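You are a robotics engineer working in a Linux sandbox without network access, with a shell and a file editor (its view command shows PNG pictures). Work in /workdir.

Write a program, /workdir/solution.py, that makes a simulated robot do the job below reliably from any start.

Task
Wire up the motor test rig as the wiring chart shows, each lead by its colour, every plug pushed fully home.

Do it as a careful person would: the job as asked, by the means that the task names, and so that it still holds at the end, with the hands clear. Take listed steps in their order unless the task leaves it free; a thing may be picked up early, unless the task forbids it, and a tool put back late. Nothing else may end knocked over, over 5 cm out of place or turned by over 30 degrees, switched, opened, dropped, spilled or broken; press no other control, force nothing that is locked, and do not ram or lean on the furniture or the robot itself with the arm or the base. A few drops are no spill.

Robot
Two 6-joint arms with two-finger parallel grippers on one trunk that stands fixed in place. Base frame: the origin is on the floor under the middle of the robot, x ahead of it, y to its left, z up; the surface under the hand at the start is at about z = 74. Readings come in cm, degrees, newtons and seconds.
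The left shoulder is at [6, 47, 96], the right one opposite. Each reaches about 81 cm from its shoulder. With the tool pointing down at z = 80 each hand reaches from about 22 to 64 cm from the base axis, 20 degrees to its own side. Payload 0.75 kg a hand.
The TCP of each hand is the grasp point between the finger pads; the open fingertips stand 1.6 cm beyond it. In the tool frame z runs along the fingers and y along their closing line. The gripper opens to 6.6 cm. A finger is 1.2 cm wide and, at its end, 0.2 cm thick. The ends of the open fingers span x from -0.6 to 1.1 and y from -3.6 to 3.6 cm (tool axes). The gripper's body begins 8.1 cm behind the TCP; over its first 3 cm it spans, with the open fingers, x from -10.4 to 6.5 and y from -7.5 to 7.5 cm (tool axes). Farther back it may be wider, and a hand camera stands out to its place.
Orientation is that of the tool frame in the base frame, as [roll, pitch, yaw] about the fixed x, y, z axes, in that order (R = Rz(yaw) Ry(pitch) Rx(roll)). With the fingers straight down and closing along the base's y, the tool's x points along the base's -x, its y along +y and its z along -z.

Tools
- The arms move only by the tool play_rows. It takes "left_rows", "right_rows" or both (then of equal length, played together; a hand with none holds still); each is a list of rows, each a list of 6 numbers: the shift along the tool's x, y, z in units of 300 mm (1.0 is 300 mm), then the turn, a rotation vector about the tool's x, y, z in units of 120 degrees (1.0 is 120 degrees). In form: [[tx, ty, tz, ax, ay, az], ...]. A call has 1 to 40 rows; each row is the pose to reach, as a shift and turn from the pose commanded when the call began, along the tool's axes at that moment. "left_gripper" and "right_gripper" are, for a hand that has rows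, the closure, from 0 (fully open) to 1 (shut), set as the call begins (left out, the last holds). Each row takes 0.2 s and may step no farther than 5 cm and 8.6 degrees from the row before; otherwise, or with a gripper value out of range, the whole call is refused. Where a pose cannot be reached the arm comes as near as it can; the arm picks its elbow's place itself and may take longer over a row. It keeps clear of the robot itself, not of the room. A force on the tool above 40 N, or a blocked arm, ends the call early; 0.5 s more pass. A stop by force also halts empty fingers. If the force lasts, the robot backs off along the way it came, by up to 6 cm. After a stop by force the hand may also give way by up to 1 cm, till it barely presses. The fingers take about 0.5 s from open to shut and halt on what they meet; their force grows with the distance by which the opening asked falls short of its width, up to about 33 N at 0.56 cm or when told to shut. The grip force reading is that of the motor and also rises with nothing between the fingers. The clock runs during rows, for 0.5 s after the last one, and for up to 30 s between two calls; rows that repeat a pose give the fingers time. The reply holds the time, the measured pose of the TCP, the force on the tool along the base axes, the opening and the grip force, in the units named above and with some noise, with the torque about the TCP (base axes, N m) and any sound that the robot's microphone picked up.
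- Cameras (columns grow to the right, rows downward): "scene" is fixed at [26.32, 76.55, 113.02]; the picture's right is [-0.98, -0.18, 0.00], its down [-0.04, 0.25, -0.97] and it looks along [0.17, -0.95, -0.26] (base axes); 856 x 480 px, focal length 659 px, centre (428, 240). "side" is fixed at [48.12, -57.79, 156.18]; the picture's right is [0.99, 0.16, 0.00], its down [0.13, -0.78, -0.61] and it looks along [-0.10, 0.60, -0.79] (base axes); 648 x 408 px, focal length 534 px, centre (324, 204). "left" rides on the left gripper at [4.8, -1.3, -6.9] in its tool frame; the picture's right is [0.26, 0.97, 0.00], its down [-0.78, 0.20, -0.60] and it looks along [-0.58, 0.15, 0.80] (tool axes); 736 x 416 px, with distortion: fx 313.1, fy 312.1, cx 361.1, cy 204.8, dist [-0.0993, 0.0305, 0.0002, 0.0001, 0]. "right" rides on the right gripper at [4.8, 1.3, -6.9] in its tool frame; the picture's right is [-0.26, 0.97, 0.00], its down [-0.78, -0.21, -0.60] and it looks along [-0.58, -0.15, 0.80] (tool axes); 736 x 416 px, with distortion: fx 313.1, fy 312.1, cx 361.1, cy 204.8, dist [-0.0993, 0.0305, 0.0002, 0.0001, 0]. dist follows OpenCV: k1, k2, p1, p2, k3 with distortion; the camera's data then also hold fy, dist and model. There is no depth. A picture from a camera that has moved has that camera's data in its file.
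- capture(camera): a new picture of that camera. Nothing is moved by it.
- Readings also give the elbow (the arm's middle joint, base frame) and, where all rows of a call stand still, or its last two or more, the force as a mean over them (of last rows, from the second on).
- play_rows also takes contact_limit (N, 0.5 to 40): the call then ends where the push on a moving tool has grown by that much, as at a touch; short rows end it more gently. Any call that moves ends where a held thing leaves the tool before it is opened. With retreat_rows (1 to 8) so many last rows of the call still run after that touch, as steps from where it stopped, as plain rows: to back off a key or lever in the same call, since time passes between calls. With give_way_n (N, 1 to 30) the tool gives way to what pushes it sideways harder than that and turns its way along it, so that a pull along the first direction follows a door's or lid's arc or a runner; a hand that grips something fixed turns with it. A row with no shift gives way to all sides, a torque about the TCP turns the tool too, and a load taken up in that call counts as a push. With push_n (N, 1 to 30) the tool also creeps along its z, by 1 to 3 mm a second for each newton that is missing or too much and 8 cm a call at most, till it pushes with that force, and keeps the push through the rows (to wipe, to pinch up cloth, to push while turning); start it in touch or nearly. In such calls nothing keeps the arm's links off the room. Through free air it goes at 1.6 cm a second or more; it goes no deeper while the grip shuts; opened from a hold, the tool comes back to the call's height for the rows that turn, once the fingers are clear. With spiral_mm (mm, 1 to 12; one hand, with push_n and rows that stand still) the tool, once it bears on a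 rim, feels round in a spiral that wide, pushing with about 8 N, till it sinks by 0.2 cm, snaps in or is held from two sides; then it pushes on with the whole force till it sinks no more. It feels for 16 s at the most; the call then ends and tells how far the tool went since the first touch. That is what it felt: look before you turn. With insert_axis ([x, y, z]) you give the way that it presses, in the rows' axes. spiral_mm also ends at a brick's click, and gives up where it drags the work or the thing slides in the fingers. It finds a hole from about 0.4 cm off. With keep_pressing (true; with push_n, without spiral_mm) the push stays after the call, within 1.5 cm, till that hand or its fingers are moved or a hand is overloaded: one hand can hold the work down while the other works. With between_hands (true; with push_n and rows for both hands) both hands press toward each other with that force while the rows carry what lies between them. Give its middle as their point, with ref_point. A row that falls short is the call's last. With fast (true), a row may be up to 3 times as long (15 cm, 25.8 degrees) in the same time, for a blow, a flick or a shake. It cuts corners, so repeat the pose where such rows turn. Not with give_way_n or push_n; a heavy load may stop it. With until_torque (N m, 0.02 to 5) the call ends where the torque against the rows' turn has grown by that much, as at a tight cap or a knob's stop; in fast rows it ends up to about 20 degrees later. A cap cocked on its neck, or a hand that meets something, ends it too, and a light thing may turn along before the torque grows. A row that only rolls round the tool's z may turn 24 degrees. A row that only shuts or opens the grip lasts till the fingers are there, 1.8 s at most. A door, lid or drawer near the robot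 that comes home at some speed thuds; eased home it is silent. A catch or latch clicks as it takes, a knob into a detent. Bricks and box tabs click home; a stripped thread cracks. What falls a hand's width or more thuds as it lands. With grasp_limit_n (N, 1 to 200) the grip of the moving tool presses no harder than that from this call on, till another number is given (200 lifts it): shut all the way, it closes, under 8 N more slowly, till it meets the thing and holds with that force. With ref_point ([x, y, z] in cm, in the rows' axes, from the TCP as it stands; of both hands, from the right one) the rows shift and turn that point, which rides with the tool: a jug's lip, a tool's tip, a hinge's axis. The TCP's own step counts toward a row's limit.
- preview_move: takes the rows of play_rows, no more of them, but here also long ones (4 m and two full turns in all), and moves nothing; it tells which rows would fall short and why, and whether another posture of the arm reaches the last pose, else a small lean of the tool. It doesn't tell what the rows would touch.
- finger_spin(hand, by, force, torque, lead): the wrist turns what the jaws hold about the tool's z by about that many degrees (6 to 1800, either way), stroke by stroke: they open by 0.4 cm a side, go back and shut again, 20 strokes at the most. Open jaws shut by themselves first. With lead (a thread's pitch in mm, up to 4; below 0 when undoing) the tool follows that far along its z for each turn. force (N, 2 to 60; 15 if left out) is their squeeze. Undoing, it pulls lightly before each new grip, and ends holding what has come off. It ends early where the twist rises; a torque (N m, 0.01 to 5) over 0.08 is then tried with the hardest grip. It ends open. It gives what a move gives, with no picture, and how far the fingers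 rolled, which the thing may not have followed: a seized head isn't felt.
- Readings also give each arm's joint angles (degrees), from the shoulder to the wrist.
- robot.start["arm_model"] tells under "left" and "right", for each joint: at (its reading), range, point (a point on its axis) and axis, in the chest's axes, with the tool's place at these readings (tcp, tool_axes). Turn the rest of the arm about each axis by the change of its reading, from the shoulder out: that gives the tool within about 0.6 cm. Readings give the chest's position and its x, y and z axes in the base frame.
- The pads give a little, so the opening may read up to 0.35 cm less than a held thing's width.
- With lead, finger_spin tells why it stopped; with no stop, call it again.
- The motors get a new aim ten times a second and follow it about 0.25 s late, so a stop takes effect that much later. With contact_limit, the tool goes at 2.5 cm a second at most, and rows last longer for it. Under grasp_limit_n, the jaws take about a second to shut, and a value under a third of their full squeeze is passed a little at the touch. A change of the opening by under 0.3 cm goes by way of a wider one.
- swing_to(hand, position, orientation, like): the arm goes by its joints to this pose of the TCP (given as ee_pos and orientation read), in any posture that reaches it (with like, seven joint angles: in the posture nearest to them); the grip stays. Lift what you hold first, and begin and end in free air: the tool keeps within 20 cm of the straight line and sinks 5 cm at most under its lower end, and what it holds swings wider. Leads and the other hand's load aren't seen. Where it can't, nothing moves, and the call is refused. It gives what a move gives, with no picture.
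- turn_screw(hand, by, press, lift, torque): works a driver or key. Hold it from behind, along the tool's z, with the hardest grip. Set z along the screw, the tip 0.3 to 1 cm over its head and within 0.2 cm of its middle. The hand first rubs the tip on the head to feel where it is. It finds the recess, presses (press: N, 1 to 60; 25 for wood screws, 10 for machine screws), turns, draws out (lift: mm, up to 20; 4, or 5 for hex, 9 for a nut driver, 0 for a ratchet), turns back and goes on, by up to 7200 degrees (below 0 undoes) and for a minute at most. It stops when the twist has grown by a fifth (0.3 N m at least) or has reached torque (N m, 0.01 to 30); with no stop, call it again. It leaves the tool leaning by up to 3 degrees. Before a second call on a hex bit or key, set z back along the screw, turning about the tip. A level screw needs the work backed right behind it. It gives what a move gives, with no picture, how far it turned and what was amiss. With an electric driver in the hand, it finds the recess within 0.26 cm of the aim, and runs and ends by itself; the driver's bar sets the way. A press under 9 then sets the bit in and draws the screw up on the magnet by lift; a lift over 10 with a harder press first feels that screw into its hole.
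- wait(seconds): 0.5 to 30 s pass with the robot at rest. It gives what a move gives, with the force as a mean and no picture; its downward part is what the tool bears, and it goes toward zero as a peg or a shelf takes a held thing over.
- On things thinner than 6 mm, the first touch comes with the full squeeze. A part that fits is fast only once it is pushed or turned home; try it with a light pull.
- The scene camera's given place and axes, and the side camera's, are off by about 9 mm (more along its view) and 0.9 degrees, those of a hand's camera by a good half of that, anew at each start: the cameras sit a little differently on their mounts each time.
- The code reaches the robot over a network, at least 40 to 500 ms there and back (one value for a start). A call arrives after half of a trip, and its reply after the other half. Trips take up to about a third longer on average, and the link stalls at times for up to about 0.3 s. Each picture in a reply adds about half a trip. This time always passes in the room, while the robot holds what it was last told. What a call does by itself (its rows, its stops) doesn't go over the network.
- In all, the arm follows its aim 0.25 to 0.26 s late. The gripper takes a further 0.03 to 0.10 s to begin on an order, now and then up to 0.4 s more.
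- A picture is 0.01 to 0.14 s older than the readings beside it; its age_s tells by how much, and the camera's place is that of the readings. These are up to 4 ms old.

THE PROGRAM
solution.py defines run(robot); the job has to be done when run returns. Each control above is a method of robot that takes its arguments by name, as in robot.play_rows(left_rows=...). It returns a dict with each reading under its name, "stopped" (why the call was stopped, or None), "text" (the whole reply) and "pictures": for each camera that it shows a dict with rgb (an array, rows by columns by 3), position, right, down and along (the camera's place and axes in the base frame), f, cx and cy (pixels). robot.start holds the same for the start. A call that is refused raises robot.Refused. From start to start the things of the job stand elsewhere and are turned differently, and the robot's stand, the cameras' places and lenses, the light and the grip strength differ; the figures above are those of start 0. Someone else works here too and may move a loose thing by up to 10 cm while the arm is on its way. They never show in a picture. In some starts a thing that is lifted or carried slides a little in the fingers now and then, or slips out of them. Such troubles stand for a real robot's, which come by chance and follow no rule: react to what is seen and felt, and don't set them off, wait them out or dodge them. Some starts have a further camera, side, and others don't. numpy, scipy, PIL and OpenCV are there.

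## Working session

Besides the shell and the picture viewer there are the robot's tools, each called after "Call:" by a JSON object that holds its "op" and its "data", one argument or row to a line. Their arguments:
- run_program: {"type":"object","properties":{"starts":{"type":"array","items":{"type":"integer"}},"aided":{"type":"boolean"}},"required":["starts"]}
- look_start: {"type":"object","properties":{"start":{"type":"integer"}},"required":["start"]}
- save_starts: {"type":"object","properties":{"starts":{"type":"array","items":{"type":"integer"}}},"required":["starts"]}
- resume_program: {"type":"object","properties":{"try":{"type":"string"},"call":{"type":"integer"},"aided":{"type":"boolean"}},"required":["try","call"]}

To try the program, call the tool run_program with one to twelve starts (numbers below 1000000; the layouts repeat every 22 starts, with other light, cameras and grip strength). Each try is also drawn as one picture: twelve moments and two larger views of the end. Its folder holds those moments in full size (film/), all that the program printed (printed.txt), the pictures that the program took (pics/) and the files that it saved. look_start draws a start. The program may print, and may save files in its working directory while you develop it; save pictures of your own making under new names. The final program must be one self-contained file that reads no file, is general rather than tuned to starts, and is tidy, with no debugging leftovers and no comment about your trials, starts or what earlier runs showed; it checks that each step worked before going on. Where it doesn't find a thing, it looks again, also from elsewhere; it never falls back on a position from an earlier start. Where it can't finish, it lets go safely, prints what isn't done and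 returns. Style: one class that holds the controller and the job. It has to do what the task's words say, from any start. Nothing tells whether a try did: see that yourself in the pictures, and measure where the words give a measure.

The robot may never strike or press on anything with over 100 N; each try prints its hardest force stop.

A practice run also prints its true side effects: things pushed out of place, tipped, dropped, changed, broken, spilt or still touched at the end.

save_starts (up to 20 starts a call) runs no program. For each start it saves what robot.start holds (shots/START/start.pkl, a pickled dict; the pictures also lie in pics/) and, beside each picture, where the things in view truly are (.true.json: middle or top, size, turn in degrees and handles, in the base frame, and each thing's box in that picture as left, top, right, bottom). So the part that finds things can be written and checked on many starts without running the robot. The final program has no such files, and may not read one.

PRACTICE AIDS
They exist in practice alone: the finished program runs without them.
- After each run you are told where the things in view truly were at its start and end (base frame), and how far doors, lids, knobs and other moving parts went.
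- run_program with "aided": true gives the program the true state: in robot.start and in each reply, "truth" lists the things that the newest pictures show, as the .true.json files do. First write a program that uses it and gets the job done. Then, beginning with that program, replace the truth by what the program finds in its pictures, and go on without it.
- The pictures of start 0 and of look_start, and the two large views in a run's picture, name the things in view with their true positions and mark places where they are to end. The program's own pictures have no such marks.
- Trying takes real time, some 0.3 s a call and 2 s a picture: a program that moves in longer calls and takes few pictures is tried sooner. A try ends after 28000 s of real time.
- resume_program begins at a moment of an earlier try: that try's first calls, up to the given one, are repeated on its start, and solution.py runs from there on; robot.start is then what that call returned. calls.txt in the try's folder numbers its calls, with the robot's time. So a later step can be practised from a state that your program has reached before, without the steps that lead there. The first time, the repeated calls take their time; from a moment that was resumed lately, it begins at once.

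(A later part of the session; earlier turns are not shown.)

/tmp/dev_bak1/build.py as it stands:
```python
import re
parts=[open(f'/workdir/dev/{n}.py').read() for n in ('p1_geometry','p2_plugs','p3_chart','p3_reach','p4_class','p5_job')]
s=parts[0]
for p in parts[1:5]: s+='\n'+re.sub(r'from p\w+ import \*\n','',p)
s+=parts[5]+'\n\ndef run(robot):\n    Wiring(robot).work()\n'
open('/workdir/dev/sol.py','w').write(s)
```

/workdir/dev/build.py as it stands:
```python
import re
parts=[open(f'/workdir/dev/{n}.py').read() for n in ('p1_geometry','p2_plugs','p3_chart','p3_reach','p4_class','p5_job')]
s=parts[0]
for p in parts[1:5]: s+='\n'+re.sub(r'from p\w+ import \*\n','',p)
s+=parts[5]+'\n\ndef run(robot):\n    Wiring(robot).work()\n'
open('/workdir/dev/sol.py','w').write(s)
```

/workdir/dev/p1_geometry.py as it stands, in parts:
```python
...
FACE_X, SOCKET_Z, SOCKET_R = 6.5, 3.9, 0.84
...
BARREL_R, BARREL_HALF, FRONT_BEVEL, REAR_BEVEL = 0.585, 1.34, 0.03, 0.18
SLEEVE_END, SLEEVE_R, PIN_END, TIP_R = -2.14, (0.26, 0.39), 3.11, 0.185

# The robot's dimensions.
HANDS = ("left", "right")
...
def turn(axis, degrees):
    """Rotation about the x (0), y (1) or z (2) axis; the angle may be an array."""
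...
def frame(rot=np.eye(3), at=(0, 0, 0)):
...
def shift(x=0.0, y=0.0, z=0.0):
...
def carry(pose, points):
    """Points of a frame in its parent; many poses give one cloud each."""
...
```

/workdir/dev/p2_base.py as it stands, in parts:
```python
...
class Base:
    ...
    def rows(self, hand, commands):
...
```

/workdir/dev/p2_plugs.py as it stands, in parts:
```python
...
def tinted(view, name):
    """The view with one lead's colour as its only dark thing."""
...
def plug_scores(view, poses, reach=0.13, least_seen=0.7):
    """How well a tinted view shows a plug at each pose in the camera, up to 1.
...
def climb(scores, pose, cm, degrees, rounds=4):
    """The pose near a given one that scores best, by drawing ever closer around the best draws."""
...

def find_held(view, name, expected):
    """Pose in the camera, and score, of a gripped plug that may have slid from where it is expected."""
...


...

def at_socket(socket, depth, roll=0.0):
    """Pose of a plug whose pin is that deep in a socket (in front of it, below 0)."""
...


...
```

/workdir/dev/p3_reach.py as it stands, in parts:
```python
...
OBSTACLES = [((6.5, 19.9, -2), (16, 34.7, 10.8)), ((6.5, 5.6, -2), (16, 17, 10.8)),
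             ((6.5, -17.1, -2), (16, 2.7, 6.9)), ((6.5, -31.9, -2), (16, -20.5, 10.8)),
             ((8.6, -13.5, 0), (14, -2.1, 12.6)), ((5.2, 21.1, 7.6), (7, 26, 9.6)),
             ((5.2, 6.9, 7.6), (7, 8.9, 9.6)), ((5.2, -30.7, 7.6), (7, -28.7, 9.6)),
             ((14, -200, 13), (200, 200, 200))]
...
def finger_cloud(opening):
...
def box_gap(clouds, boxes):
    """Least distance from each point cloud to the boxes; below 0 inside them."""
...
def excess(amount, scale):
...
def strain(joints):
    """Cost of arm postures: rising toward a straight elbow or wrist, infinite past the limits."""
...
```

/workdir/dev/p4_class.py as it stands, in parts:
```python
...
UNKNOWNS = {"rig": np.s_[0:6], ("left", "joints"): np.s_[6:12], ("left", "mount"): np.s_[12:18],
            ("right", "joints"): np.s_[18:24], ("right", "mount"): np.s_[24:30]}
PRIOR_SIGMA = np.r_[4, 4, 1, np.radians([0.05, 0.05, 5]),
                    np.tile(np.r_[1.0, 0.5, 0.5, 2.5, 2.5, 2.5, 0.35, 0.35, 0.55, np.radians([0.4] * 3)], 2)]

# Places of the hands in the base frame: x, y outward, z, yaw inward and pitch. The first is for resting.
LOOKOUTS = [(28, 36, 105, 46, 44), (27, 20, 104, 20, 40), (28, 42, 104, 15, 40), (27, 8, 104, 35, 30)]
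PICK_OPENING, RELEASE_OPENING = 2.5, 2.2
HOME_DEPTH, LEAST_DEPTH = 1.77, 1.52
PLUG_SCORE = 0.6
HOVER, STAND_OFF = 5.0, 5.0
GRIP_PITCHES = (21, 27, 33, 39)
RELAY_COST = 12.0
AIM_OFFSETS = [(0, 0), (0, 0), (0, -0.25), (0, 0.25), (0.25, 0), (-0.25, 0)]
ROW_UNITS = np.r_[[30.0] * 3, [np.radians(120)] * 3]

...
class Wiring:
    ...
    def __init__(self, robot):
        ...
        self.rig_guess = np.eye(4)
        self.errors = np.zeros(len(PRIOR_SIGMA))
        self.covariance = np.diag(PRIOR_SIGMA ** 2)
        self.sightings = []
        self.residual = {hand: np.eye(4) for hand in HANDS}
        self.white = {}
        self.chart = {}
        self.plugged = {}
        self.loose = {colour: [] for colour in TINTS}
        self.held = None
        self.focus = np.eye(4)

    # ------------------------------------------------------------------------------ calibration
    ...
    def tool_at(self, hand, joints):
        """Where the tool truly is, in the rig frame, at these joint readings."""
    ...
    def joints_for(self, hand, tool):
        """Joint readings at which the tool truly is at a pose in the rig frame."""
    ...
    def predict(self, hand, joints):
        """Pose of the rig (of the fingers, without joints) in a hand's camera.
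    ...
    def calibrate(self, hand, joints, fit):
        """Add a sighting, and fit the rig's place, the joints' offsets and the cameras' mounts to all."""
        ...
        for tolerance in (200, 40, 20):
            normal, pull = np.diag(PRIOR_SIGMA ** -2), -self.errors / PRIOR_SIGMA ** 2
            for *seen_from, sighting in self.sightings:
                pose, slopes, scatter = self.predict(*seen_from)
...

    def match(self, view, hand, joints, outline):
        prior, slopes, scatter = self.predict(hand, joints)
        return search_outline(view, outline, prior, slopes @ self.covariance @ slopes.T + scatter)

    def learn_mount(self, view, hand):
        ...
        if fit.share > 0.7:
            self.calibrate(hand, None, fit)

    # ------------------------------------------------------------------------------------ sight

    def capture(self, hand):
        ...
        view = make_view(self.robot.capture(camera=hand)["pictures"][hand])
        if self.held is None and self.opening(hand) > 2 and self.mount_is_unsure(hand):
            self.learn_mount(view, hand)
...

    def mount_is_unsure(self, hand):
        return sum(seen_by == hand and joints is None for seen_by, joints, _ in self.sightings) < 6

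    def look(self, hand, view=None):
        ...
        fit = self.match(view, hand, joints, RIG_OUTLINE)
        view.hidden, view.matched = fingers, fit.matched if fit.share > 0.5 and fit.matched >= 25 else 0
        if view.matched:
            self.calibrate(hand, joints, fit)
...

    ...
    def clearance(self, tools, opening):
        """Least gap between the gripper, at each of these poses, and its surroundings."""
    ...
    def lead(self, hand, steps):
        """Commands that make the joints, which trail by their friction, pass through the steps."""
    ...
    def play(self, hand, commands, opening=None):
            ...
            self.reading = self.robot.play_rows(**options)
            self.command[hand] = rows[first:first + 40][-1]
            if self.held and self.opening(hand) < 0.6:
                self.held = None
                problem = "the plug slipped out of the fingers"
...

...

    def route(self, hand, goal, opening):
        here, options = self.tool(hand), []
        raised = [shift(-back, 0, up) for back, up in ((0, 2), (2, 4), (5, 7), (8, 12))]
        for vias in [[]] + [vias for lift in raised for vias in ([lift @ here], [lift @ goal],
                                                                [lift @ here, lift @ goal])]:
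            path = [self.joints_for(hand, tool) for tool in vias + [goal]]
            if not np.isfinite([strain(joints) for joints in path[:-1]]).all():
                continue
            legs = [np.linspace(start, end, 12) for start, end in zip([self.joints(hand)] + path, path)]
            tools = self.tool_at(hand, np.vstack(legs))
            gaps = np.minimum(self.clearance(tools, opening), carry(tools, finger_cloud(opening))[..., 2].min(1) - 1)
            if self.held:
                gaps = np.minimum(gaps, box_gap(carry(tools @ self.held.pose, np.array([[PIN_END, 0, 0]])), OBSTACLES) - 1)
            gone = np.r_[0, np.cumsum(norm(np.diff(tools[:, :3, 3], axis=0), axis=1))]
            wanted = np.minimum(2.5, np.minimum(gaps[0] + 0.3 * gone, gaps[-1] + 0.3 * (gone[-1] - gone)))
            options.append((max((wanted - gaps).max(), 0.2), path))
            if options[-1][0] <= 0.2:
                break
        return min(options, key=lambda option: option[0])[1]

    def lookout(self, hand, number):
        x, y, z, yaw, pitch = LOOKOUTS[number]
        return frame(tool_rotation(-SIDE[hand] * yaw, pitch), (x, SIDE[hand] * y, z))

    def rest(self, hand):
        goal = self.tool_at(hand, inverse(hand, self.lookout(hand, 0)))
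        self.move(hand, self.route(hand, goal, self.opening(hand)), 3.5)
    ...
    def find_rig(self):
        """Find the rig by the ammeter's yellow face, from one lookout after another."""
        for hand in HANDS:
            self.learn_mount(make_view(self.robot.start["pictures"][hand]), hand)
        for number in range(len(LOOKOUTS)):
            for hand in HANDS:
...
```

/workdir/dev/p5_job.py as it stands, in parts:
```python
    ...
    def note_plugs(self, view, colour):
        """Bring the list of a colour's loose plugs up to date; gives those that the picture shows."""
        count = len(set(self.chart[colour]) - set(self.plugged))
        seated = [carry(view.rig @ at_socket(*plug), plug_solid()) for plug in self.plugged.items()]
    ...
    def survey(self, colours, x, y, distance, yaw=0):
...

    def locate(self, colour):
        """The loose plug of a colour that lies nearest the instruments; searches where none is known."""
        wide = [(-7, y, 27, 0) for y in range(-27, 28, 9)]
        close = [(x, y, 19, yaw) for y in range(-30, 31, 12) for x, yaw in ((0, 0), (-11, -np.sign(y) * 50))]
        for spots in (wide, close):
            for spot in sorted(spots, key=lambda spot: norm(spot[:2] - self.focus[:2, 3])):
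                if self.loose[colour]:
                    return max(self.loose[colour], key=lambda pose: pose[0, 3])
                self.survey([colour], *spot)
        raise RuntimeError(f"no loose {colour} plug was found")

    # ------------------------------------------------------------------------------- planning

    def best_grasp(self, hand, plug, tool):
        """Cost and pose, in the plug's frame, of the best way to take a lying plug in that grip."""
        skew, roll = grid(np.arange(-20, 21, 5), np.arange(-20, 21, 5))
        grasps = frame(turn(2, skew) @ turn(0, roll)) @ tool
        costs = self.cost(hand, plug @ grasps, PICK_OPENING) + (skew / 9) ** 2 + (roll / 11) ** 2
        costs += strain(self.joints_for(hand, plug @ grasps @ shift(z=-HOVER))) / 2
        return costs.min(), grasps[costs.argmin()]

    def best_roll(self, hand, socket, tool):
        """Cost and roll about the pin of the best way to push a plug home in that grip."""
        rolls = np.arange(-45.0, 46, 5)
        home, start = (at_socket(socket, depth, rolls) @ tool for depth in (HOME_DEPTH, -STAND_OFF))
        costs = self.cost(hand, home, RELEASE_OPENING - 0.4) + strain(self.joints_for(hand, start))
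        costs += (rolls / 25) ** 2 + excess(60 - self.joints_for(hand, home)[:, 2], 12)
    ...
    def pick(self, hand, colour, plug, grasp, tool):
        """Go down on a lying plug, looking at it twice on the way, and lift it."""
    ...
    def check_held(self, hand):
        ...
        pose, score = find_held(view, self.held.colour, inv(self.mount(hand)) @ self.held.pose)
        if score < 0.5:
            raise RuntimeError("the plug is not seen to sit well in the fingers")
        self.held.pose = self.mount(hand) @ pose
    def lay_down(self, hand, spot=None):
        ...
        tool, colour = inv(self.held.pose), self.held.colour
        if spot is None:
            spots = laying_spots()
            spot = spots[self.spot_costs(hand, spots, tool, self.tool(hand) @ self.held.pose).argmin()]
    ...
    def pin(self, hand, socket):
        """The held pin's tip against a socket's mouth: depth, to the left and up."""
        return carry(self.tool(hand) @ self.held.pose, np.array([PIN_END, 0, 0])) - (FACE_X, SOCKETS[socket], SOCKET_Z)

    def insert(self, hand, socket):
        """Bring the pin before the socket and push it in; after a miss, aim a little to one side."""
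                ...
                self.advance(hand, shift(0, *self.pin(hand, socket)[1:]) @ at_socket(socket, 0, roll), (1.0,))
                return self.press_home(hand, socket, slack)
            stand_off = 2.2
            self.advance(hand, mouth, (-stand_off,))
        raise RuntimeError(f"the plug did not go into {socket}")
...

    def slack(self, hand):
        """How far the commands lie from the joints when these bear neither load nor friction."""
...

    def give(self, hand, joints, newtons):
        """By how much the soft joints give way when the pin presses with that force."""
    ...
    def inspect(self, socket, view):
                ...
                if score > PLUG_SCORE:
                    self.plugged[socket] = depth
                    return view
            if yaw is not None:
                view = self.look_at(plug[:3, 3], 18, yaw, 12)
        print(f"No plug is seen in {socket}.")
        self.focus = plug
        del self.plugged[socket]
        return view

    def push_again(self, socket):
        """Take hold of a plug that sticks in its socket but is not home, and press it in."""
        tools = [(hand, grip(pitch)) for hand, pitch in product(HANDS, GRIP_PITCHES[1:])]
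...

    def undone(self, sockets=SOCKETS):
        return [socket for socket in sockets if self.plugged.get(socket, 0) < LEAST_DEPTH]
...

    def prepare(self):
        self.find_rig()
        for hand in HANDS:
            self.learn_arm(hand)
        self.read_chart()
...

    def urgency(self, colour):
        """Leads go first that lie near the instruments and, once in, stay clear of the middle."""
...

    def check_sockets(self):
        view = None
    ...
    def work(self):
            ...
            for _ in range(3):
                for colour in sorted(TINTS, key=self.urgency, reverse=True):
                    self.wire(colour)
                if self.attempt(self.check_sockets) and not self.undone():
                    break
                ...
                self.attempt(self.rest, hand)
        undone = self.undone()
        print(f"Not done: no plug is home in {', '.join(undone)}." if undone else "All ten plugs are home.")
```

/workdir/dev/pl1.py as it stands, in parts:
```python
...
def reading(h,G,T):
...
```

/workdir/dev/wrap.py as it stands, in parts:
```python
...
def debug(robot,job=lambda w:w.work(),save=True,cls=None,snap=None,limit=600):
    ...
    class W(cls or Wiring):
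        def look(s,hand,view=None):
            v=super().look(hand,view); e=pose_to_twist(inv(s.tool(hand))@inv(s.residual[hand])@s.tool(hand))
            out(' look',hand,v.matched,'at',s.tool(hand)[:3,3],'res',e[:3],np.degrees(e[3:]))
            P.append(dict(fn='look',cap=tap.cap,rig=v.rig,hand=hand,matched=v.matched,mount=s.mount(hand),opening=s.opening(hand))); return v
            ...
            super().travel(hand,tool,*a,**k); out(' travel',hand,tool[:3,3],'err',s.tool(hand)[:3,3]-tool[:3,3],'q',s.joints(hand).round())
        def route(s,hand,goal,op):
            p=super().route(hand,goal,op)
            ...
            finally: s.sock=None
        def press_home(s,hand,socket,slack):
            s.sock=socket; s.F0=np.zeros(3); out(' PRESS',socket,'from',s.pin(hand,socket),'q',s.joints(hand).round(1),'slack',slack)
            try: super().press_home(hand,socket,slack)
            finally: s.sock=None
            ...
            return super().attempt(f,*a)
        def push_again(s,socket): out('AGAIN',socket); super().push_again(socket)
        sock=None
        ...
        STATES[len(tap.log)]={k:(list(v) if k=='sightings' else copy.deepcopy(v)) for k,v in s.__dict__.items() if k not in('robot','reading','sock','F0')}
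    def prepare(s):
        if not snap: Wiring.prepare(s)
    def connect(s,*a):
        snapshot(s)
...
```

View /workdir/v/a.jpg

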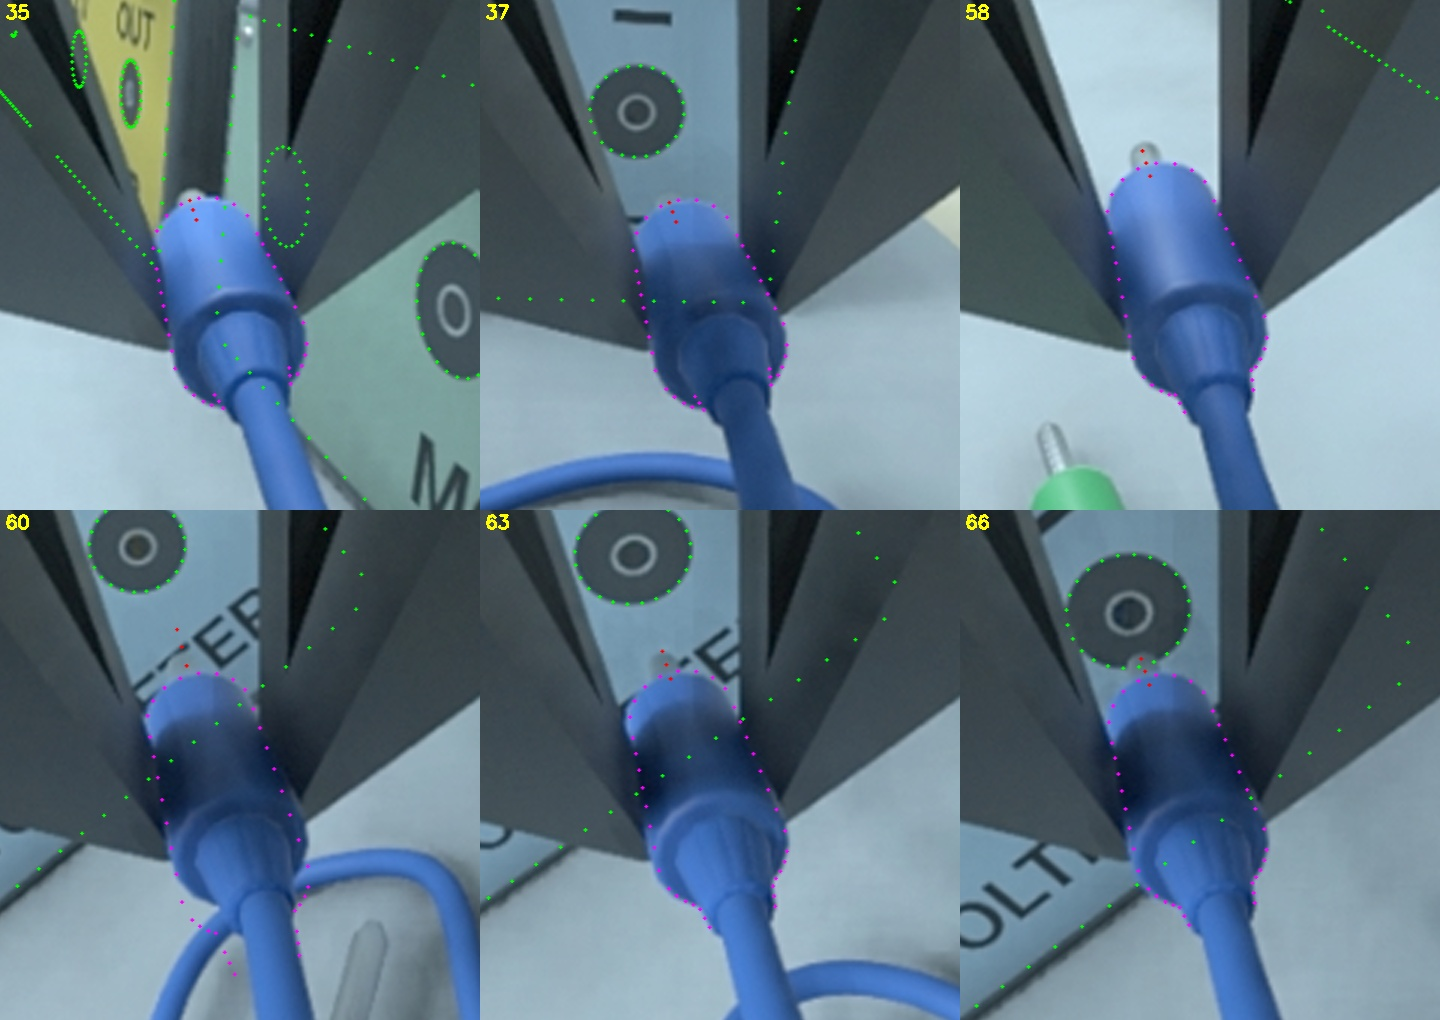

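```bash
cd /workdir; cp -r dev /tmp/dev_bak2; python3 - <<'E'
import re
p='dev/p2_plugs.py'; s=open(p).read()
a=s.index('def find_held'); b=s.index('def at_socket')
s=s[:a]+'''def fit_edges(view, outline, pose, cm, degrees):
    """Fit a plug's outline to edges of any colour."""
    view = SimpleNamespace(**{**vars(view), "signal": view.colour, "ceiling": 0.5})
    return fit_outline(view, outline, pose, spread(cm, degrees), (4, 3, 3, 2, 2))


def find_held(view, name, expected):
    """Pose in the camera, and score, of a gripped plug that may have slid from where it is expected."""
    def outline(pose):
        return np.vstack([plug_outline(pose), pin_outline(pose)])

    tint, pose = tinted(view, name), expected
    for cm, degrees, reach in (((0.45, 0, 0.25), 10, 0.15), ((0.2, 0.02, 0.1), 4, 0.06)):
        pose = climb(lambda poses: plug_scores(tint, poses, reach, 0.35), pose, cm, (0, degrees, 0))
    still = fit_edges(view, outline, expected, (0.13, 0.04, 0.13), (0.01, 2, 0.5))
    slid = fit_edges(view, outline, pose, (0.3, 0.04, 0.3), (0.01, 6, 0.5))
    fit = slid if slid.share > still.share + 0.13 else still
    return fit.pose, (fit.share + plug_scores(tint, fit.pose[None], 0.13, 0.35)[0]) / 2


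def find_seated(view, name, socket):
    """Depth of the pin, and score, of the plug that sticks in a socket."""
    tint, pose = tinted(view, name), view.rig @ at_socket(socket, 1.5)
    for cm, degrees, reach in (((0.5, 0.05, 0.05), 1.5, 0.15), ((0.15, 0.03, 0.03), 1, 0.06)):
        pose = climb(lambda poses: plug_scores(tint, poses, reach), pose, cm, (0, degrees, degrees))
    score, pose = plug_scores(tint, pose[None])[0], view.rig @ at_socket(socket, pin_depth(inv(view.rig) @ pose))
    fit = fit_edges(view, plug_outline, pose, (0.2, 0.015, 0.015), (0.01, 0.7, 0.7))
    return pin_depth(inv(view.rig) @ fit.pose), score


def pin_depth(pose):
    return pose[0, 3] + PIN_END - FACE_X


'''+s[b:]
open(p,'w').write(s)
E
python3 dev/build.py; cat > dev/h2.py <<'E'
import sys; sys.path.insert(0,'/workdir/dev')
from show import *
for run in sys.argv[1:]:
    D=load(run)
    for e in D['P']:
        if e['fn']=='find_seated':
            v=view_of(D,e); print(run,e['cap']+1,e['args'],'old %.2f'%e['res'][0],'new',np.array(find_seated(v,*e['args'])),[t for t in e['true'][e['args'][0]] if abs(t[1]-SOCKETS[e['args'][1]])<1.5 and t[2]>2])
E
python3 dev/h2.py 010_start0 012_start0 014_start0
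```

```text
010_start0 74 ('black', 'supply -') old 1.80 new [1.76 0.71] [array([ 5.6 , 30.03,  4.  ])]
012_start0 80 ('blue', 'voltmeter -') old 1.69 new [1.65 1.  ] [array([  5.8 , -28.97,   4.  ])]
012_start0 113 ('blue', 'motor S-') old 1.72 new [1.71 1.  ] [array([  5.8 , -14.57,   4.  ])]
012_start0 145 ('green', 'voltmeter +') old 1.55 new [1.55 1.  ] [array([  5.7 , -23.77,   4.  ])]
014_start0 94 ('blue', 'voltmeter -') old 1.73 new [1.77 0.95] [array([  6.  , -28.97,   4.  ])]
```

```bash
cd /workdir; python3 dev/show.py 012_start0 113 125 131 145; ls runs/012_start0/film
```

```text
00_49s.png
01_61s.png
02_73s.png
03_86s.png
04_101s.png
05_114s.png
06_136s.png
07_157s.png
08_177s.png
09_200s.png
10_223s.png
11_244s.png
```

View /workdir/v/a.jpg

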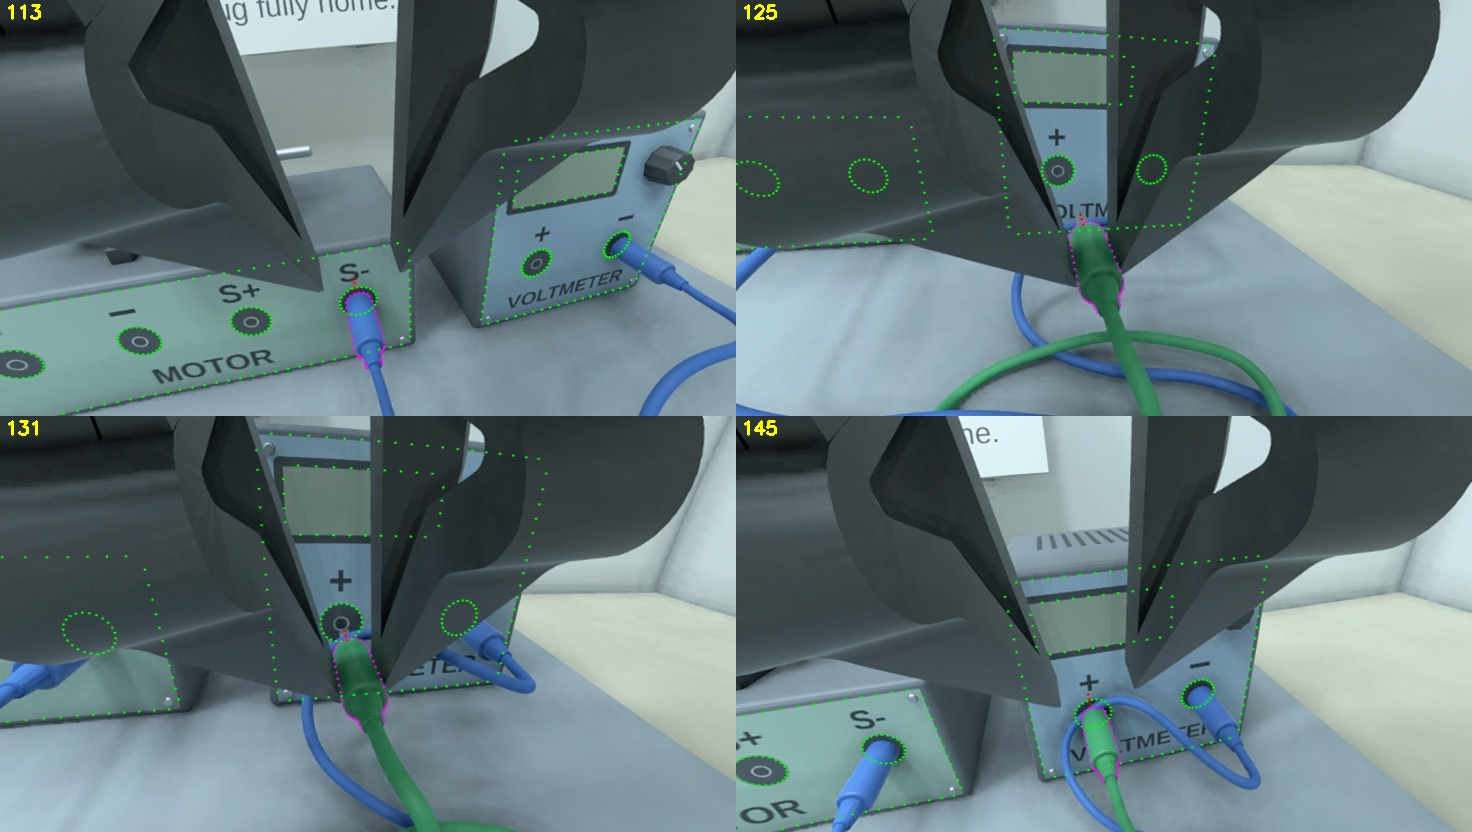

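```bash
cd /workdir; python3 - <<'E'
p='dev/p4_class.py'; s=open(p).read()
s=s.replace('''HOME_DEPTH, LEAST_DEPTH = 1.77, 1.52
PLUG_SCORE = 0.6
HOVER, STAND_OFF = 5.0, 5.0
''','''HOME_DEPTH, LEAST_DEPTH = 1.77, 1.56
PLUG_SCORE = 0.6
HOVER, STAND_OFF, OVER_CABLES = 5.0, 3.2, 8.0
''')
s=s.replace('''ROW_UNITS =''','''# From the rig's ends inward, so that no plug has to cross a lead that lies on its own cable.
ORDER = ("voltmeter -", "voltmeter +", "motor S-", "motor S+", "supply -", "supply +", "ammeter IN",
         "motor -", "motor +", "ammeter OUT")
ROW_UNITS =''')
s=s.replace('''        self.plugged = {}
''','''        self.plugged = {}
        self.home = set()
''')
a=s.index('    def route('); b=s.index('    def lookout(')
s=s[:a]+'''    def route(self, hand, goal, opening):
        ends, options = [self.tool(hand), goal], []
        rises = [max(OVER_CABLES + 1 - tool[2, 3], 0) * (norm((ends[0] - goal)[:2, 3]) > 4) for tool in ends]
        for back, up in ((0, 0), (0, 2), (2, 4), (5, 7), (8, 12)):
            for lifts in ((1, 0), (0, 1), (1, 1)):
                vias = [shift(-back * lift, 0, rise + up * lift) @ tool
                        for tool, rise, lift in zip(ends, rises, lifts) if rise + up * lift > 1]
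                path = [self.joints_for(hand, tool) for tool in vias + [goal]]
                fit = np.isfinite([strain(joints) for joints in path[:-1]]).all()
                options.append((max(self.crowding(hand, path, opening), 0.2) + 10 * (not fit), path))
                if options[-1][0] <= 0.2:
                    return path
        return min(options, key=lambda option: option[0])[1]

    def crowding(self, hand, path, opening):
        """By how much a path comes nearer to anything than it should; near its ends it may come close."""
        legs = [np.linspace(start, end, 12) for start, end in zip([self.joints(hand)] + path, path)]
        tools = self.tool_at(hand, np.vstack(legs))
        gaps = np.minimum(self.clearance(tools, opening), carry(tools, finger_cloud(opening))[..., 2].min(1) - 1)
        if self.held:
            gaps = np.minimum(gaps, box_gap(carry(tools @ self.held.pose, PIN_TIP[None]), OBSTACLES) - 1)
        gone = np.r_[0, np.cumsum(norm(np.diff(tools[:, :3, 3], axis=0), axis=1))]
        wanted = np.minimum(2.5, np.minimum(gaps[0] + 0.3 * gone, gaps[-1] + 0.3 * (gone[-1] - gone)))
        return (wanted - gaps).max()

'''+s[b:]
open(p,'w').write(s)

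p='dev/p1_geometry.py'; s=open(p).read()
s=s.replace('''3.11, 0.185
''','''3.11, 0.185
PIN_TIP = np.array([PIN_END, 0, 0])
''')
open(p,'w').write(s)

p='dev/p5_job.py'; s=open(p).read()
s=s.replace('np.array([PIN_END, 0, 0])','PIN_TIP')
a=s.index('    def locate('); b=s.index('    # ------------------------------------------------------------------------------- planning')
s=s[:a]+'''    def locate(self, colour):
        """Search for the loose plugs of a colour; after two looks, one of them will do."""
        wide = [(-7, y, 27, 0) for y in range(-27, 28, 9)]
        close = [(x, y, 19, yaw) for y in range(-30, 31, 12) for x, yaw in ((0, 0), (-11, -np.sign(y) * 50))]
        spots = [spot for spots in (wide, close)
                 for spot in sorted(spots, key=lambda spot: norm(spot[:2] - self.focus[:2, 3]))]
        for looks, spot in enumerate(spots):
            if len(self.loose[colour]) >= (len(self.vacant(colour)) if looks < 2 else 1):
                break
            self.survey([colour], *spot)
        if not self.loose[colour]:
            raise RuntimeError(f"no loose {colour} plug was found")
        return self.loose[colour]

    def plug_for(self, socket):
        """The loose plug that goes to a socket without crossing the ends of its lead."""
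        colour = self.colour_of(socket)
        plugs = self.locate(colour)
        side = SOCKETS[socket] - np.mean([SOCKETS[end] for end in self.chart[colour]])
        leftward = sum(plug[:3, 1] for plug in plugs)
        return max(plugs, key=lambda plug: side * plug[:3, 3] @ leftward)

    def vacant(self, colour):
        return set(self.chart[colour]) - set(self.plugged)

'''+s[b:]
s=s.replace('count = len(set(self.chart[colour]) - set(self.plugged))','count = len(self.vacant(colour))')
s=s.replace('''        if score < 0.5:
            raise RuntimeError("the plug is not seen''','''        if score < 0.55:
            raise RuntimeError("the plug is not seen''')
s=s.replace('for depth in (HOME_DEPTH, -STAND_OFF))','for depth in (HOME_DEPTH, -HOVER))')
a=s.index('    def insert('); b=s.index('    def slack(')
s=s[:a]+'''    def insert(self, hand, socket, sweep=False):
        """Bring the pin down before the socket and push it in; after a miss, aim a little to one side."""
        cost, roll = self.best_roll(hand, socket, inv(self.held.pose))
        if not np.isfinite(cost):
            raise RuntimeError(f"{socket} is out of reach in this grip")
        mouth = at_socket(socket, 0, roll)
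        over = shift(-STAND_OFF, 0, OVER_CABLES - SOCKET_Z) @ mouth
        self.travel(hand, over @ inv(self.held.pose))
        self.check_held(hand)
        if sweep:
            self.sweep(hand, mouth)
        self.advance(hand, shift(z=1) @ mouth, (-2.5,))
        for aside in AIM_OFFSETS:
            aim = shift(0, *aside) @ mouth
            for depths in ((-2.0,), (-1.4, -0.9)):
                self.advance(hand, aim, depths)
                self.check_held(hand)
            self.advance(hand, aim, (-0.4,))
            slack = self.slack(hand)
            if norm(self.pin(hand, socket)[1:] - aside) < 0.22:
                self.advance(hand, aim, (0.1, 0.65))
            if self.pin(hand, socket)[0] > 0.4:
                self.advance(hand, shift(0, *self.pin(hand, socket)[1:]) @ mouth, (1.0,))
                return self.leave(hand, socket, self.press(hand, socket, slack))
        raise RuntimeError(f"the plug did not go into {socket}")

    def sweep(self, hand, mouth):
        """Wipe the pin down past a socket, to clear away a cable that stands before it."""
        for depth, up in ((-2.2, 2.2), (-0.6, 2.0), (-0.6, -2.2), (-6, -2.2), (-6, 4), (-STAND_OFF, 4)):
            self.advance(hand, shift(z=up) @ mouth, (depth,))

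    def advance(self, hand, mouth, depths):
        for depth in depths:
            self.glide(hand, shift(depth) @ mouth @ inv(self.held.pose))

'''+s[b:]
a=s.index('    def press_home('); b=s.index('    def give(')
s=s[:a]+'''    def press(self, hand, socket, slack):
        """Press harder and harder, and tell whether the plug was heard to snap home.

        The hand twists about the pin as it presses, so that the wrist does the moving: the
        friction of the large joints would read as force and stop the arm.
        """
        start, first = self.tool(hand) @ self.held.pose, self.pin(hand, socket)[0]

        def joints(ahead, twist):
            return self.joints_for(hand, shift(ahead) @ start @ frame(turn(0, twist * ahead)) @ inv(self.held.pose))

        twists = np.arange(-6.0, 6.1, 0.5)
        _, dips, bends = (joints(1, twists) - joints(0, 0)).T[:3]
        twist = twists[np.argmin(excess(dips, 0.3) + excess(-bends, 0.8) + (twists / 6) ** 2)]
        self.sounds = ""
        for newtons in (10, 16, 21, 26):
            goal = joints(min(self.pin(hand, socket)[0] + 0.35, HOME_DEPTH + 0.2) - first, twist)
            command = goal + slack + self.give(hand, goal, newtons)
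            pressed = self.attempt(self.play, hand, [(self.command[hand] + command) / 2] + [command] * 3)
            if not self.held:
                raise RuntimeError("the plug was lost")
            if "snap" in self.sounds or not pressed:
                break
        self.play(hand, [self.joints(hand) + slack * pressed] * 3)
        self.way[hand] = np.zeros(6)
        return "snap" in self.sounds

    def pull_out(self, hand, socket, slack):
        """Draw the held plug out of its socket."""
        for newtons in (4, 8, 12, 16, 20):
            if self.pin(hand, socket)[0] > 1.0:
                goal = self.joints_for(hand, shift(-0.35) @ self.tool(hand))
                self.play(hand, [goal + slack + self.give(hand, goal, -newtons)] * 3)
        self.play(hand, [self.joints(hand) + slack] * 3)
        self.glide(hand, shift(-7) @ self.tool(hand))
        del self.plugged[socket]

    def leave(self, hand, socket, snapped):
        """Let go of a plug in its socket and look how it sits."""
        self.plugged[socket] = min(self.pin(hand, socket)[0], HOME_DEPTH)
        if snapped:
            self.home.add(socket)
        self.inspect(socket, self.let_go(hand))

'''+s[b:]
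s=s.replace('''                    self.plugged[socket] = depth
                    return view
''','''                    self.plugged[socket] = depth
                    if depth < LEAST_DEPTH:
                        self.home.discard(socket)
                    return view
''')
s=s.replace('''        del self.plugged[socket]
        return view
''','''        self.home.discard(socket)
        del self.plugged[socket]
        return view
''')
s=s.replace('''        """Take hold of a plug that sticks in its socket but is not home, and press it in."""''','''        """Press on a plug that is not home in a fresh grip; where that fails, put it in anew."""''')
s=s.replace('''        self.press_home(hand, socket, slack)

''','''        if self.press(hand, socket, slack):
            self.leave(hand, socket, True)
        else:
            self.pull_out(hand, socket, slack)
            self.insert(hand, socket, sweep=True)

''')
a=s.index('    def connect('); b=s.index('        if spot is None:\n            self.insert')
s=s[:a]+'''    def connect(self, socket):
        """Take a plug to a socket, or to a spot from where it can go there."""
        plug = self.plug_for(socket)
        hand, grasp, tool, spot = self.plan(plug, socket)
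        self.pick(hand, self.colour_of(socket), plug, grasp, tool)
'''+s[b:]
a=s.index('    def undone('); b=s.index('    def prepare(')
s=s[:a]+'''    def wire(self, socket):
        for _ in range(7):
            if socket in self.home:
                return
            if not self.attempt(self.push_again if socket in self.plugged else self.connect, socket):
                any(self.attempt(self.free_hands) for _ in range(3))

'''+s[b:]
a=s.index('    def urgency('); b=s.index('    def check_sockets(')
s=s[:a]+s[b:]
s=s.replace('''                for colour in sorted(TINTS, key=self.urgency, reverse=True):
                    self.wire(colour)
                if self.attempt(self.check_sockets) and not self.undone():''','''                for socket in ORDER:
                    self.wire(socket)
                if self.attempt(self.check_sockets) and self.home == set(SOCKETS):''')
s=s.replace("undone = self.undone()\n","undone = [socket for socket in SOCKETS if socket not in self.home]\n")
open(p,'w').write(s)

p='dev/p4_class.py'; s=open(p).read()
s=s.replace('''        self.held = None
        self.focus''','''        self.held = None
        self.sounds = ""
        self.focus''')
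s=s.replace('''            self.command[hand] = rows[first:first + 40][-1]
''','''            self.command[hand] = rows[first:first + 40][-1]
            self.sounds += str(self.reading.get("heard") or "")
''')
open(p,'w').write(s)

p='dev/wrap.py'; s=open(p).read()
s=s.replace('def press_home(s,hand,socket,slack):','def press(s,hand,socket,slack):').replace('try: super().press_home(hand,socket,slack)','try: return super().press(hand,socket,slack)')
s=s.replace("        def push_again(s,socket)","        def pull_out(s,hand,socket,slack):\n            s.sock=socket; out(' PULL',socket)\n            try: super().pull_out(hand,socket,slack)\n            finally: s.sock=None\n        def push_again(s,socket)")
open(p,'w').write(s)
E
python3 dev/build.py; cat > solution.py <<'E'
import sys; sys.path.insert(0,'/workdir/dev')
import wrap
from wrap import *
def job(w):
    w.home={'voltmeter -','motor S-'}
    for _ in range(2):
        if 'voltmeter +' not in w.home: w.push_again('voltmeter +')
def run(robot):
    wrap.debug(robot,job,snap='012_start0:145')
E
grep -n "w.__init__" dev/wrap.py
```

```text
110:        run,n=snap.split(':'); G,S=pickle.load(open(f'/workdir/runs/{run}/states.pkl','rb')); w.__init__(tap) if 'left_ee_pos' in robot.start else None
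114:    else: w.__init__(tap)
```

```bash
cd /workdir; python3 - <<'E'
p='dev/wrap.py'; s=open(p).read()
a=s.index("        run,n=snap.split(':')"); b=s.index("    else: w.__init__(tap)")
s=s[:a]+'''        run,n=snap.split(':'); G,S=pickle.load(open(f'/workdir/runs/{run}/states.pkl','rb'))
        if 'left_ee_pos' not in robot.start:
            tap.start=unpack([l[2] for l in pickle.load(open(f'/workdir/runs/{run}/log.pkl','rb'))['log'][:int(n)] if l and l[0]!='capture'][-1])
        w.__init__(tap); w.__dict__.update(S[int(n)]); tap.log+=[None]*int(n)
'''+s[b:]
open(p,'w').write(s)
E
```

```text
(no output)
```

Call:
{"op": "resume_program", "data": {
  "try": "012_start0",
  "call": 145,
  "aided": true
}}

```text
start 0: the program ran to its end; ended at 251 s after 8 calls; force stops 1, the hardest at 40 N; side effects: rig blue lead is still touched; picture: runs/015_start0/film.png
truly, at the start (base frame, cm): red test lead middle [35.6, 10.3, 75.7]; red plug middle [33.8, -3.1, 76.0], turned 180.0 degrees; red plug middle [37.4, -3.1, 76.0], turned 1.0 degrees; yellow test lead middle [35.7, -27.1, 75.7]; yellow plug middle [33.8, -13.7, 76.0], turned 0.0 degrees; yellow plug middle [37.5, -13.7, 76.0], turned 180.0 degrees; black test lead middle [42.6, 13.4, 75.6]; black plug middle [40.8, -3.1, 76.0], turned 0.0 degrees; black plug middle [44.4, -3.0, 76.0], turned 0.0 degrees; green test lead middle [42.7, -27.0, 75.7]; green plug middle [40.8, -13.7, 76.0], turned 177.0 degrees; green plug middle [44.4, -13.7, 76.0], turned 180.0 degrees; blue test lead middle [49.7, -27.0, 75.7]; blue plug middle [47.8, -13.6, 76.0], turned 180.0 degrees; blue plug middle [51.4, -13.6, 76.0], turned 179.0 degrees; motor test rig middle [48.1, -8.3, 81.0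], turned -90.0 degrees
truly, at the end (base frame, cm): red test lead middle [36.0, 9.8, 75.7]; red plug middle [34.6, -3.7, 76.0], turned -178.0 degrees; red plug middle [38.2, -3.6, 76.0], turned 167.0 degrees; yellow test lead middle [36.7, -27.6, 75.7]; yellow plug middle [34.8, -14.3, 76.0], turned 0.0 degrees; yellow plug middle [38.5, -14.2, 76.0], turned 178.0 degrees; black test lead middle [42.9, 12.9, 75.6]; black plug middle [41.6, -3.5, 76.0], turned 2.0 degrees; black plug middle [45.2, -3.4, 76.0], turned -179.0 degrees; green test lead middle [45.6, -30.9, 76.2]; green plug middle [40.3, -14.8, 76.0], turned 13.0 degrees; green plug middle [55.6, -41.0, 76.0], turned -165.0 degrees; blue test lead middle [51.7, -29.0, 77.7]; blue plug middle [55.5, -37.6, 79.4], turned -90.0 degrees; blue plug middle [52.8, -30.1, 76.1], turned 48.0 degrees; motor test rig middle [49.1, -8.7, 81.0], turned -88.0 degrees
                                  ~~~~~~~~~~~~^^^^^^^^^^^^^^^
  File "/workdir/dev/wrap.py", line 86, in push_again
    def push_again(s,socket): out('AGAIN',socket); super().push_again(socket)
                                                   ~~~~~~~~~~~~~~~~~~^^^^^^^^
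  File "/workdir/dev/sol.py", line 1319, in push_again
    self.take(hand, self.colour_of(socket), plug, tool)
    ~~~~~~~~~^^^^^^^^^^^^^^^^^^^^^^^^^^^^^^^^^^^^^^^^^^
  File "/workdir/dev/sol.py", line 1153, in take
    raise RuntimeError("the fingers did not close on a plug")
RuntimeError: the fingers did not close on a plug

calls 153 clock 250.8 real 18
```

```bash
cd /workdir; cut -c1-200 runs/015_start0/debug.txt | head -20; grep -n -i "stop" runs/015_start0/calls.txt | head; tail -12 runs/015_start0/calls.txt
```

```text
[145] AGAIN voltmeter +
[146]  travel right [  2.41 -23.11   9.5 ] err [-0.18  0.34 -0.43] q [ 26. -59. 100. -32.  28.  49.]
[147]  look right 0 at [  2.29 -22.77   9.06] res [0. 0. 0.] [ 0. -0.  0.]
[148]  glide [  3.18 -23.24   7.99] err [ 0.23 -0.14  0.  ]
[149]  glide [  3.82 -23.35   6.75] err [-0.02 -0.15  0.02]
[150]  look right 0 at [  3.79 -23.51   6.77] res [ 0. -0.  0.] [ 0. -0.  0.]
[151]  glide [  4.32 -23.44   5.77] err [ 0.14 -0.12 -0.05]
[152]  glide [  4.68 -23.5    5.06] err [ 0.02 -0.01 -0.06]
[153]  fingers 0.0 25.2
Traceback (most recent call last):
  File "/workdir/dev/wrap.py", line 115, in debug
    try: job(w)
         ~~~^^^
  File "solution.py", line 7, in job
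    if 'voltmeter +' not in w.home: w.push_again('voltmeter +')
                                    ~~~~~~~~~~~~^^^^^^^^^^^^^^^
  File "/workdir/dev/wrap.py", line 86, in push_again
    def push_again(s,socket): out('AGAIN',socket); super().push_again(socket)
                                                   ~~~~~~~~~~~~~~~~~~^^^^^^^^
  File "/workdir/dev/sol.py", line 1319, in push_again
142 238.8 s play_rows
143 240.5 s play_rows
144 242.5 s play_rows
145 242.6 s capture
146 244.0 s play_rows
147 244.1 s capture
148 245.6 s play_rows
149 246.8 s play_rows
150 246.9 s capture
151 248.4 s play_rows
152 249.4 s play_rows
153 250.8 s play_rows
```

View /workdir/runs/015_start0/film.png

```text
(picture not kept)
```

```bash
cd /workdir; grep -h " look " runs/01[02]_start0/debug.txt | awk '{print $4}' | sort -n | tr '\n' ' '; python3 - <<'E'
p='dev/p4_class.py'; s=open(p).read()
s=s.replace('''PRIOR_SIGMA = np.r_[4, 4, 1, np.radians([0.05, 0.05, 5]),
                    np.tile(np.r_[1.0, 0.5, 0.5, 2.5, 2.5, 2.5, 0.35, 0.35, 0.55, np.radians([0.4] * 3)], 2)]
''','''ARM_SIGMA = np.r_[1.0, 0.5, 0.5, 2.5, 2.5, 2.5, 0.35, 0.35, 0.55, np.radians([0.4] * 3)]
# How far off the rig may be: before it is found, after a press on a plug, and after a knock.
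RIG_UNKNOWN = spread((4, 4, 1), (0.05, 0.05, 5))
RIG_PRESSED = spread((0.08, 0.04, 0), (0, 0, 0.12))
RIG_KNOCKED = spread((0.8, 0.6, 0), (0, 0, 1.5))
''')
s=s.replace('''        self.errors = np.zeros(len(PRIOR_SIGMA))
        self.covariance = np.diag(PRIOR_SIGMA ** 2)
        self.sightings = []
''','''        self.covariance = np.diag(np.r_[np.full(6, 1e-4), ARM_SIGMA, ARM_SIGMA] ** 2)
        self.errors = np.zeros(len(self.covariance))
        self.prior = self.errors.copy(), inv(self.covariance)
        self.sightings = []
        self.finger_looks = {hand: 0 for hand in HANDS}
        self.blind_looks = 0
''')
s=s.replace('''            normal, pull = np.diag(PRIOR_SIGMA ** -2), -self.errors / PRIOR_SIGMA ** 2
''','''            expected, normal = self.prior
            pull = normal @ (expected - self.errors)
''')
s=s.replace('''    def match(self, view, hand, joints, outline):
        prior, slopes, scatter = self.predict(hand, joints)
        return search_outline(view, outline, prior, slopes @ self.covariance @ slopes.T + scatter)
''','''    def unsettle(self, doubt):
        """Allow for the rig having slid; the sightings so far go into the prior."""
        rig = UNKNOWNS["rig"]
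        self.rig_guess, self.errors[rig] = self.rig(), 0
        self.covariance[rig, rig] += doubt
        self.prior, self.sightings = (self.errors.copy(), inv(self.covariance)), []

    def match(self, view, hand, joints, outline, doubt=0):
        prior, slopes, scatter = self.predict(hand, joints)
        return search_outline(view, outline, prior, slopes @ self.covariance @ slopes.T + scatter + doubt)
''')
s=s.replace('''            self.calibrate(hand, None, fit)
''','''            self.calibrate(hand, None, fit)
            self.finger_looks[hand] += 1
''')
s=s.replace("self.mount_is_unsure(hand):","self.finger_looks[hand] < 6:")
a=s.index('    def mount_is_unsure'); b=s.index('    def look(')
s=s[:a]+s[b:]
s=s.replace('''        view.hidden, view.matched = fingers, fit.matched if fit.share > 0.5 and fit.matched >= 25 else 0
''','''        if fit.share < 0.6:
            wider = self.match(view, hand, joints, RIG_OUTLINE, RIG_KNOCKED)
            if wider.share > 0.7 and wider.matched > max(1.4 * fit.matched, 40):
                self.unsettle(RIG_KNOCKED)
                fit = wider
        view.hidden, view.matched = fingers, fit.matched if fit.share > 0.5 and fit.matched >= 25 else 0
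        self.blind_looks = 0 if view.matched else self.blind_looks + 1
''')
s=s.replace('''        for hand in HANDS:
            self.learn_mount(make_view(self.robot.start["pictures"][hand]), hand)
        for number in range(len(LOOKOUTS)):''','''        self.unsettle(RIG_UNKNOWN)
        for number in range(len(LOOKOUTS)):''')
open(p,'w').write(s)

p='dev/p5_job.py'; s=open(p).read()
s=s.replace('''    def prepare(self):
''','''    def prepare(self):
        for hand in HANDS:
            self.learn_mount(make_view(self.robot.start["pictures"][hand]), hand)
''')
s=s.replace('''        self.way[hand] = np.zeros(6)
        return "snap" in self.sounds''','''        self.way[hand] = np.zeros(6)
        self.unsettle(RIG_PRESSED)
        return "snap" in self.sounds''')
s=s.replace('''            self.advance(hand, aim, (-0.4,))
''','''            if self.blind_looks > 1:
                raise RuntimeError(f"{socket} is not made out")
            self.advance(hand, aim, (-0.4,))
''')
s=s.replace('''                any(self.attempt(self.free_hands) for _ in range(3))

    def prepare''','''                any(self.attempt(self.free_hands) for _ in range(3))
            if self.blind_looks > 2 and not self.held:
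                self.attempt(self.find_rig_again)

    def find_rig_again(self):
        for hand in set(HANDS) - self.resting:
            self.rest(hand)
        self.find_rig()

    def prepare''')
open(p,'w').write(s)
p='dev/wrap.py'; s=open(p).read()
s=s.replace("        def push_again(s,socket)","        def unsettle(s,d):\n            if d is not RIG_PRESSED: out(' UNSETTLE',R(d[0,0]**.5))\n            super().unsettle(d)\n        def push_again(s,socket)")
s=s.replace("        def look(s,hand,view=None):","        def match(s,*a):\n            s.fit=super().match(*a); return s.fit\n        def look(s,hand,view=None):").replace("out(' look',hand,v.matched,","out(' look',hand,v.matched,R(s.fit.share),")
open(p,'w').write(s)
E
python3 dev/build.py; cat > solution.py <<'E'
import sys; sys.path.insert(0,'/workdir/dev')
import wrap
def run(robot):
    wrap.debug(robot,limit=520)
E
grep -n PRIOR_SIGMA dev/sol.py; python3 -c "
import sys; sys.path.insert(0,'dev'); import sol"
```

```text
0 0 0 0 0 0 0 0 0 0 0 0 0 28 32 36 37 37 43 46 50 50 54 56 59 59 62 66 73 73 75 76 77 79 84 85 85 85 86 86 89 90 90 91 91 92 92 93 96 97 98 98 98 100 101 102 103 103 104 104 105 105 105 105 106 109 109 110 111 111 111 112 113 113 114 115 116 117 117 119 120 122 123 133 135 136 141 150 156 157 160 183 189 190 198 208 224 231 234 239 245 273 281 281 281 283 286 286 287 289 290 293 293 313 355 413 458 
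```

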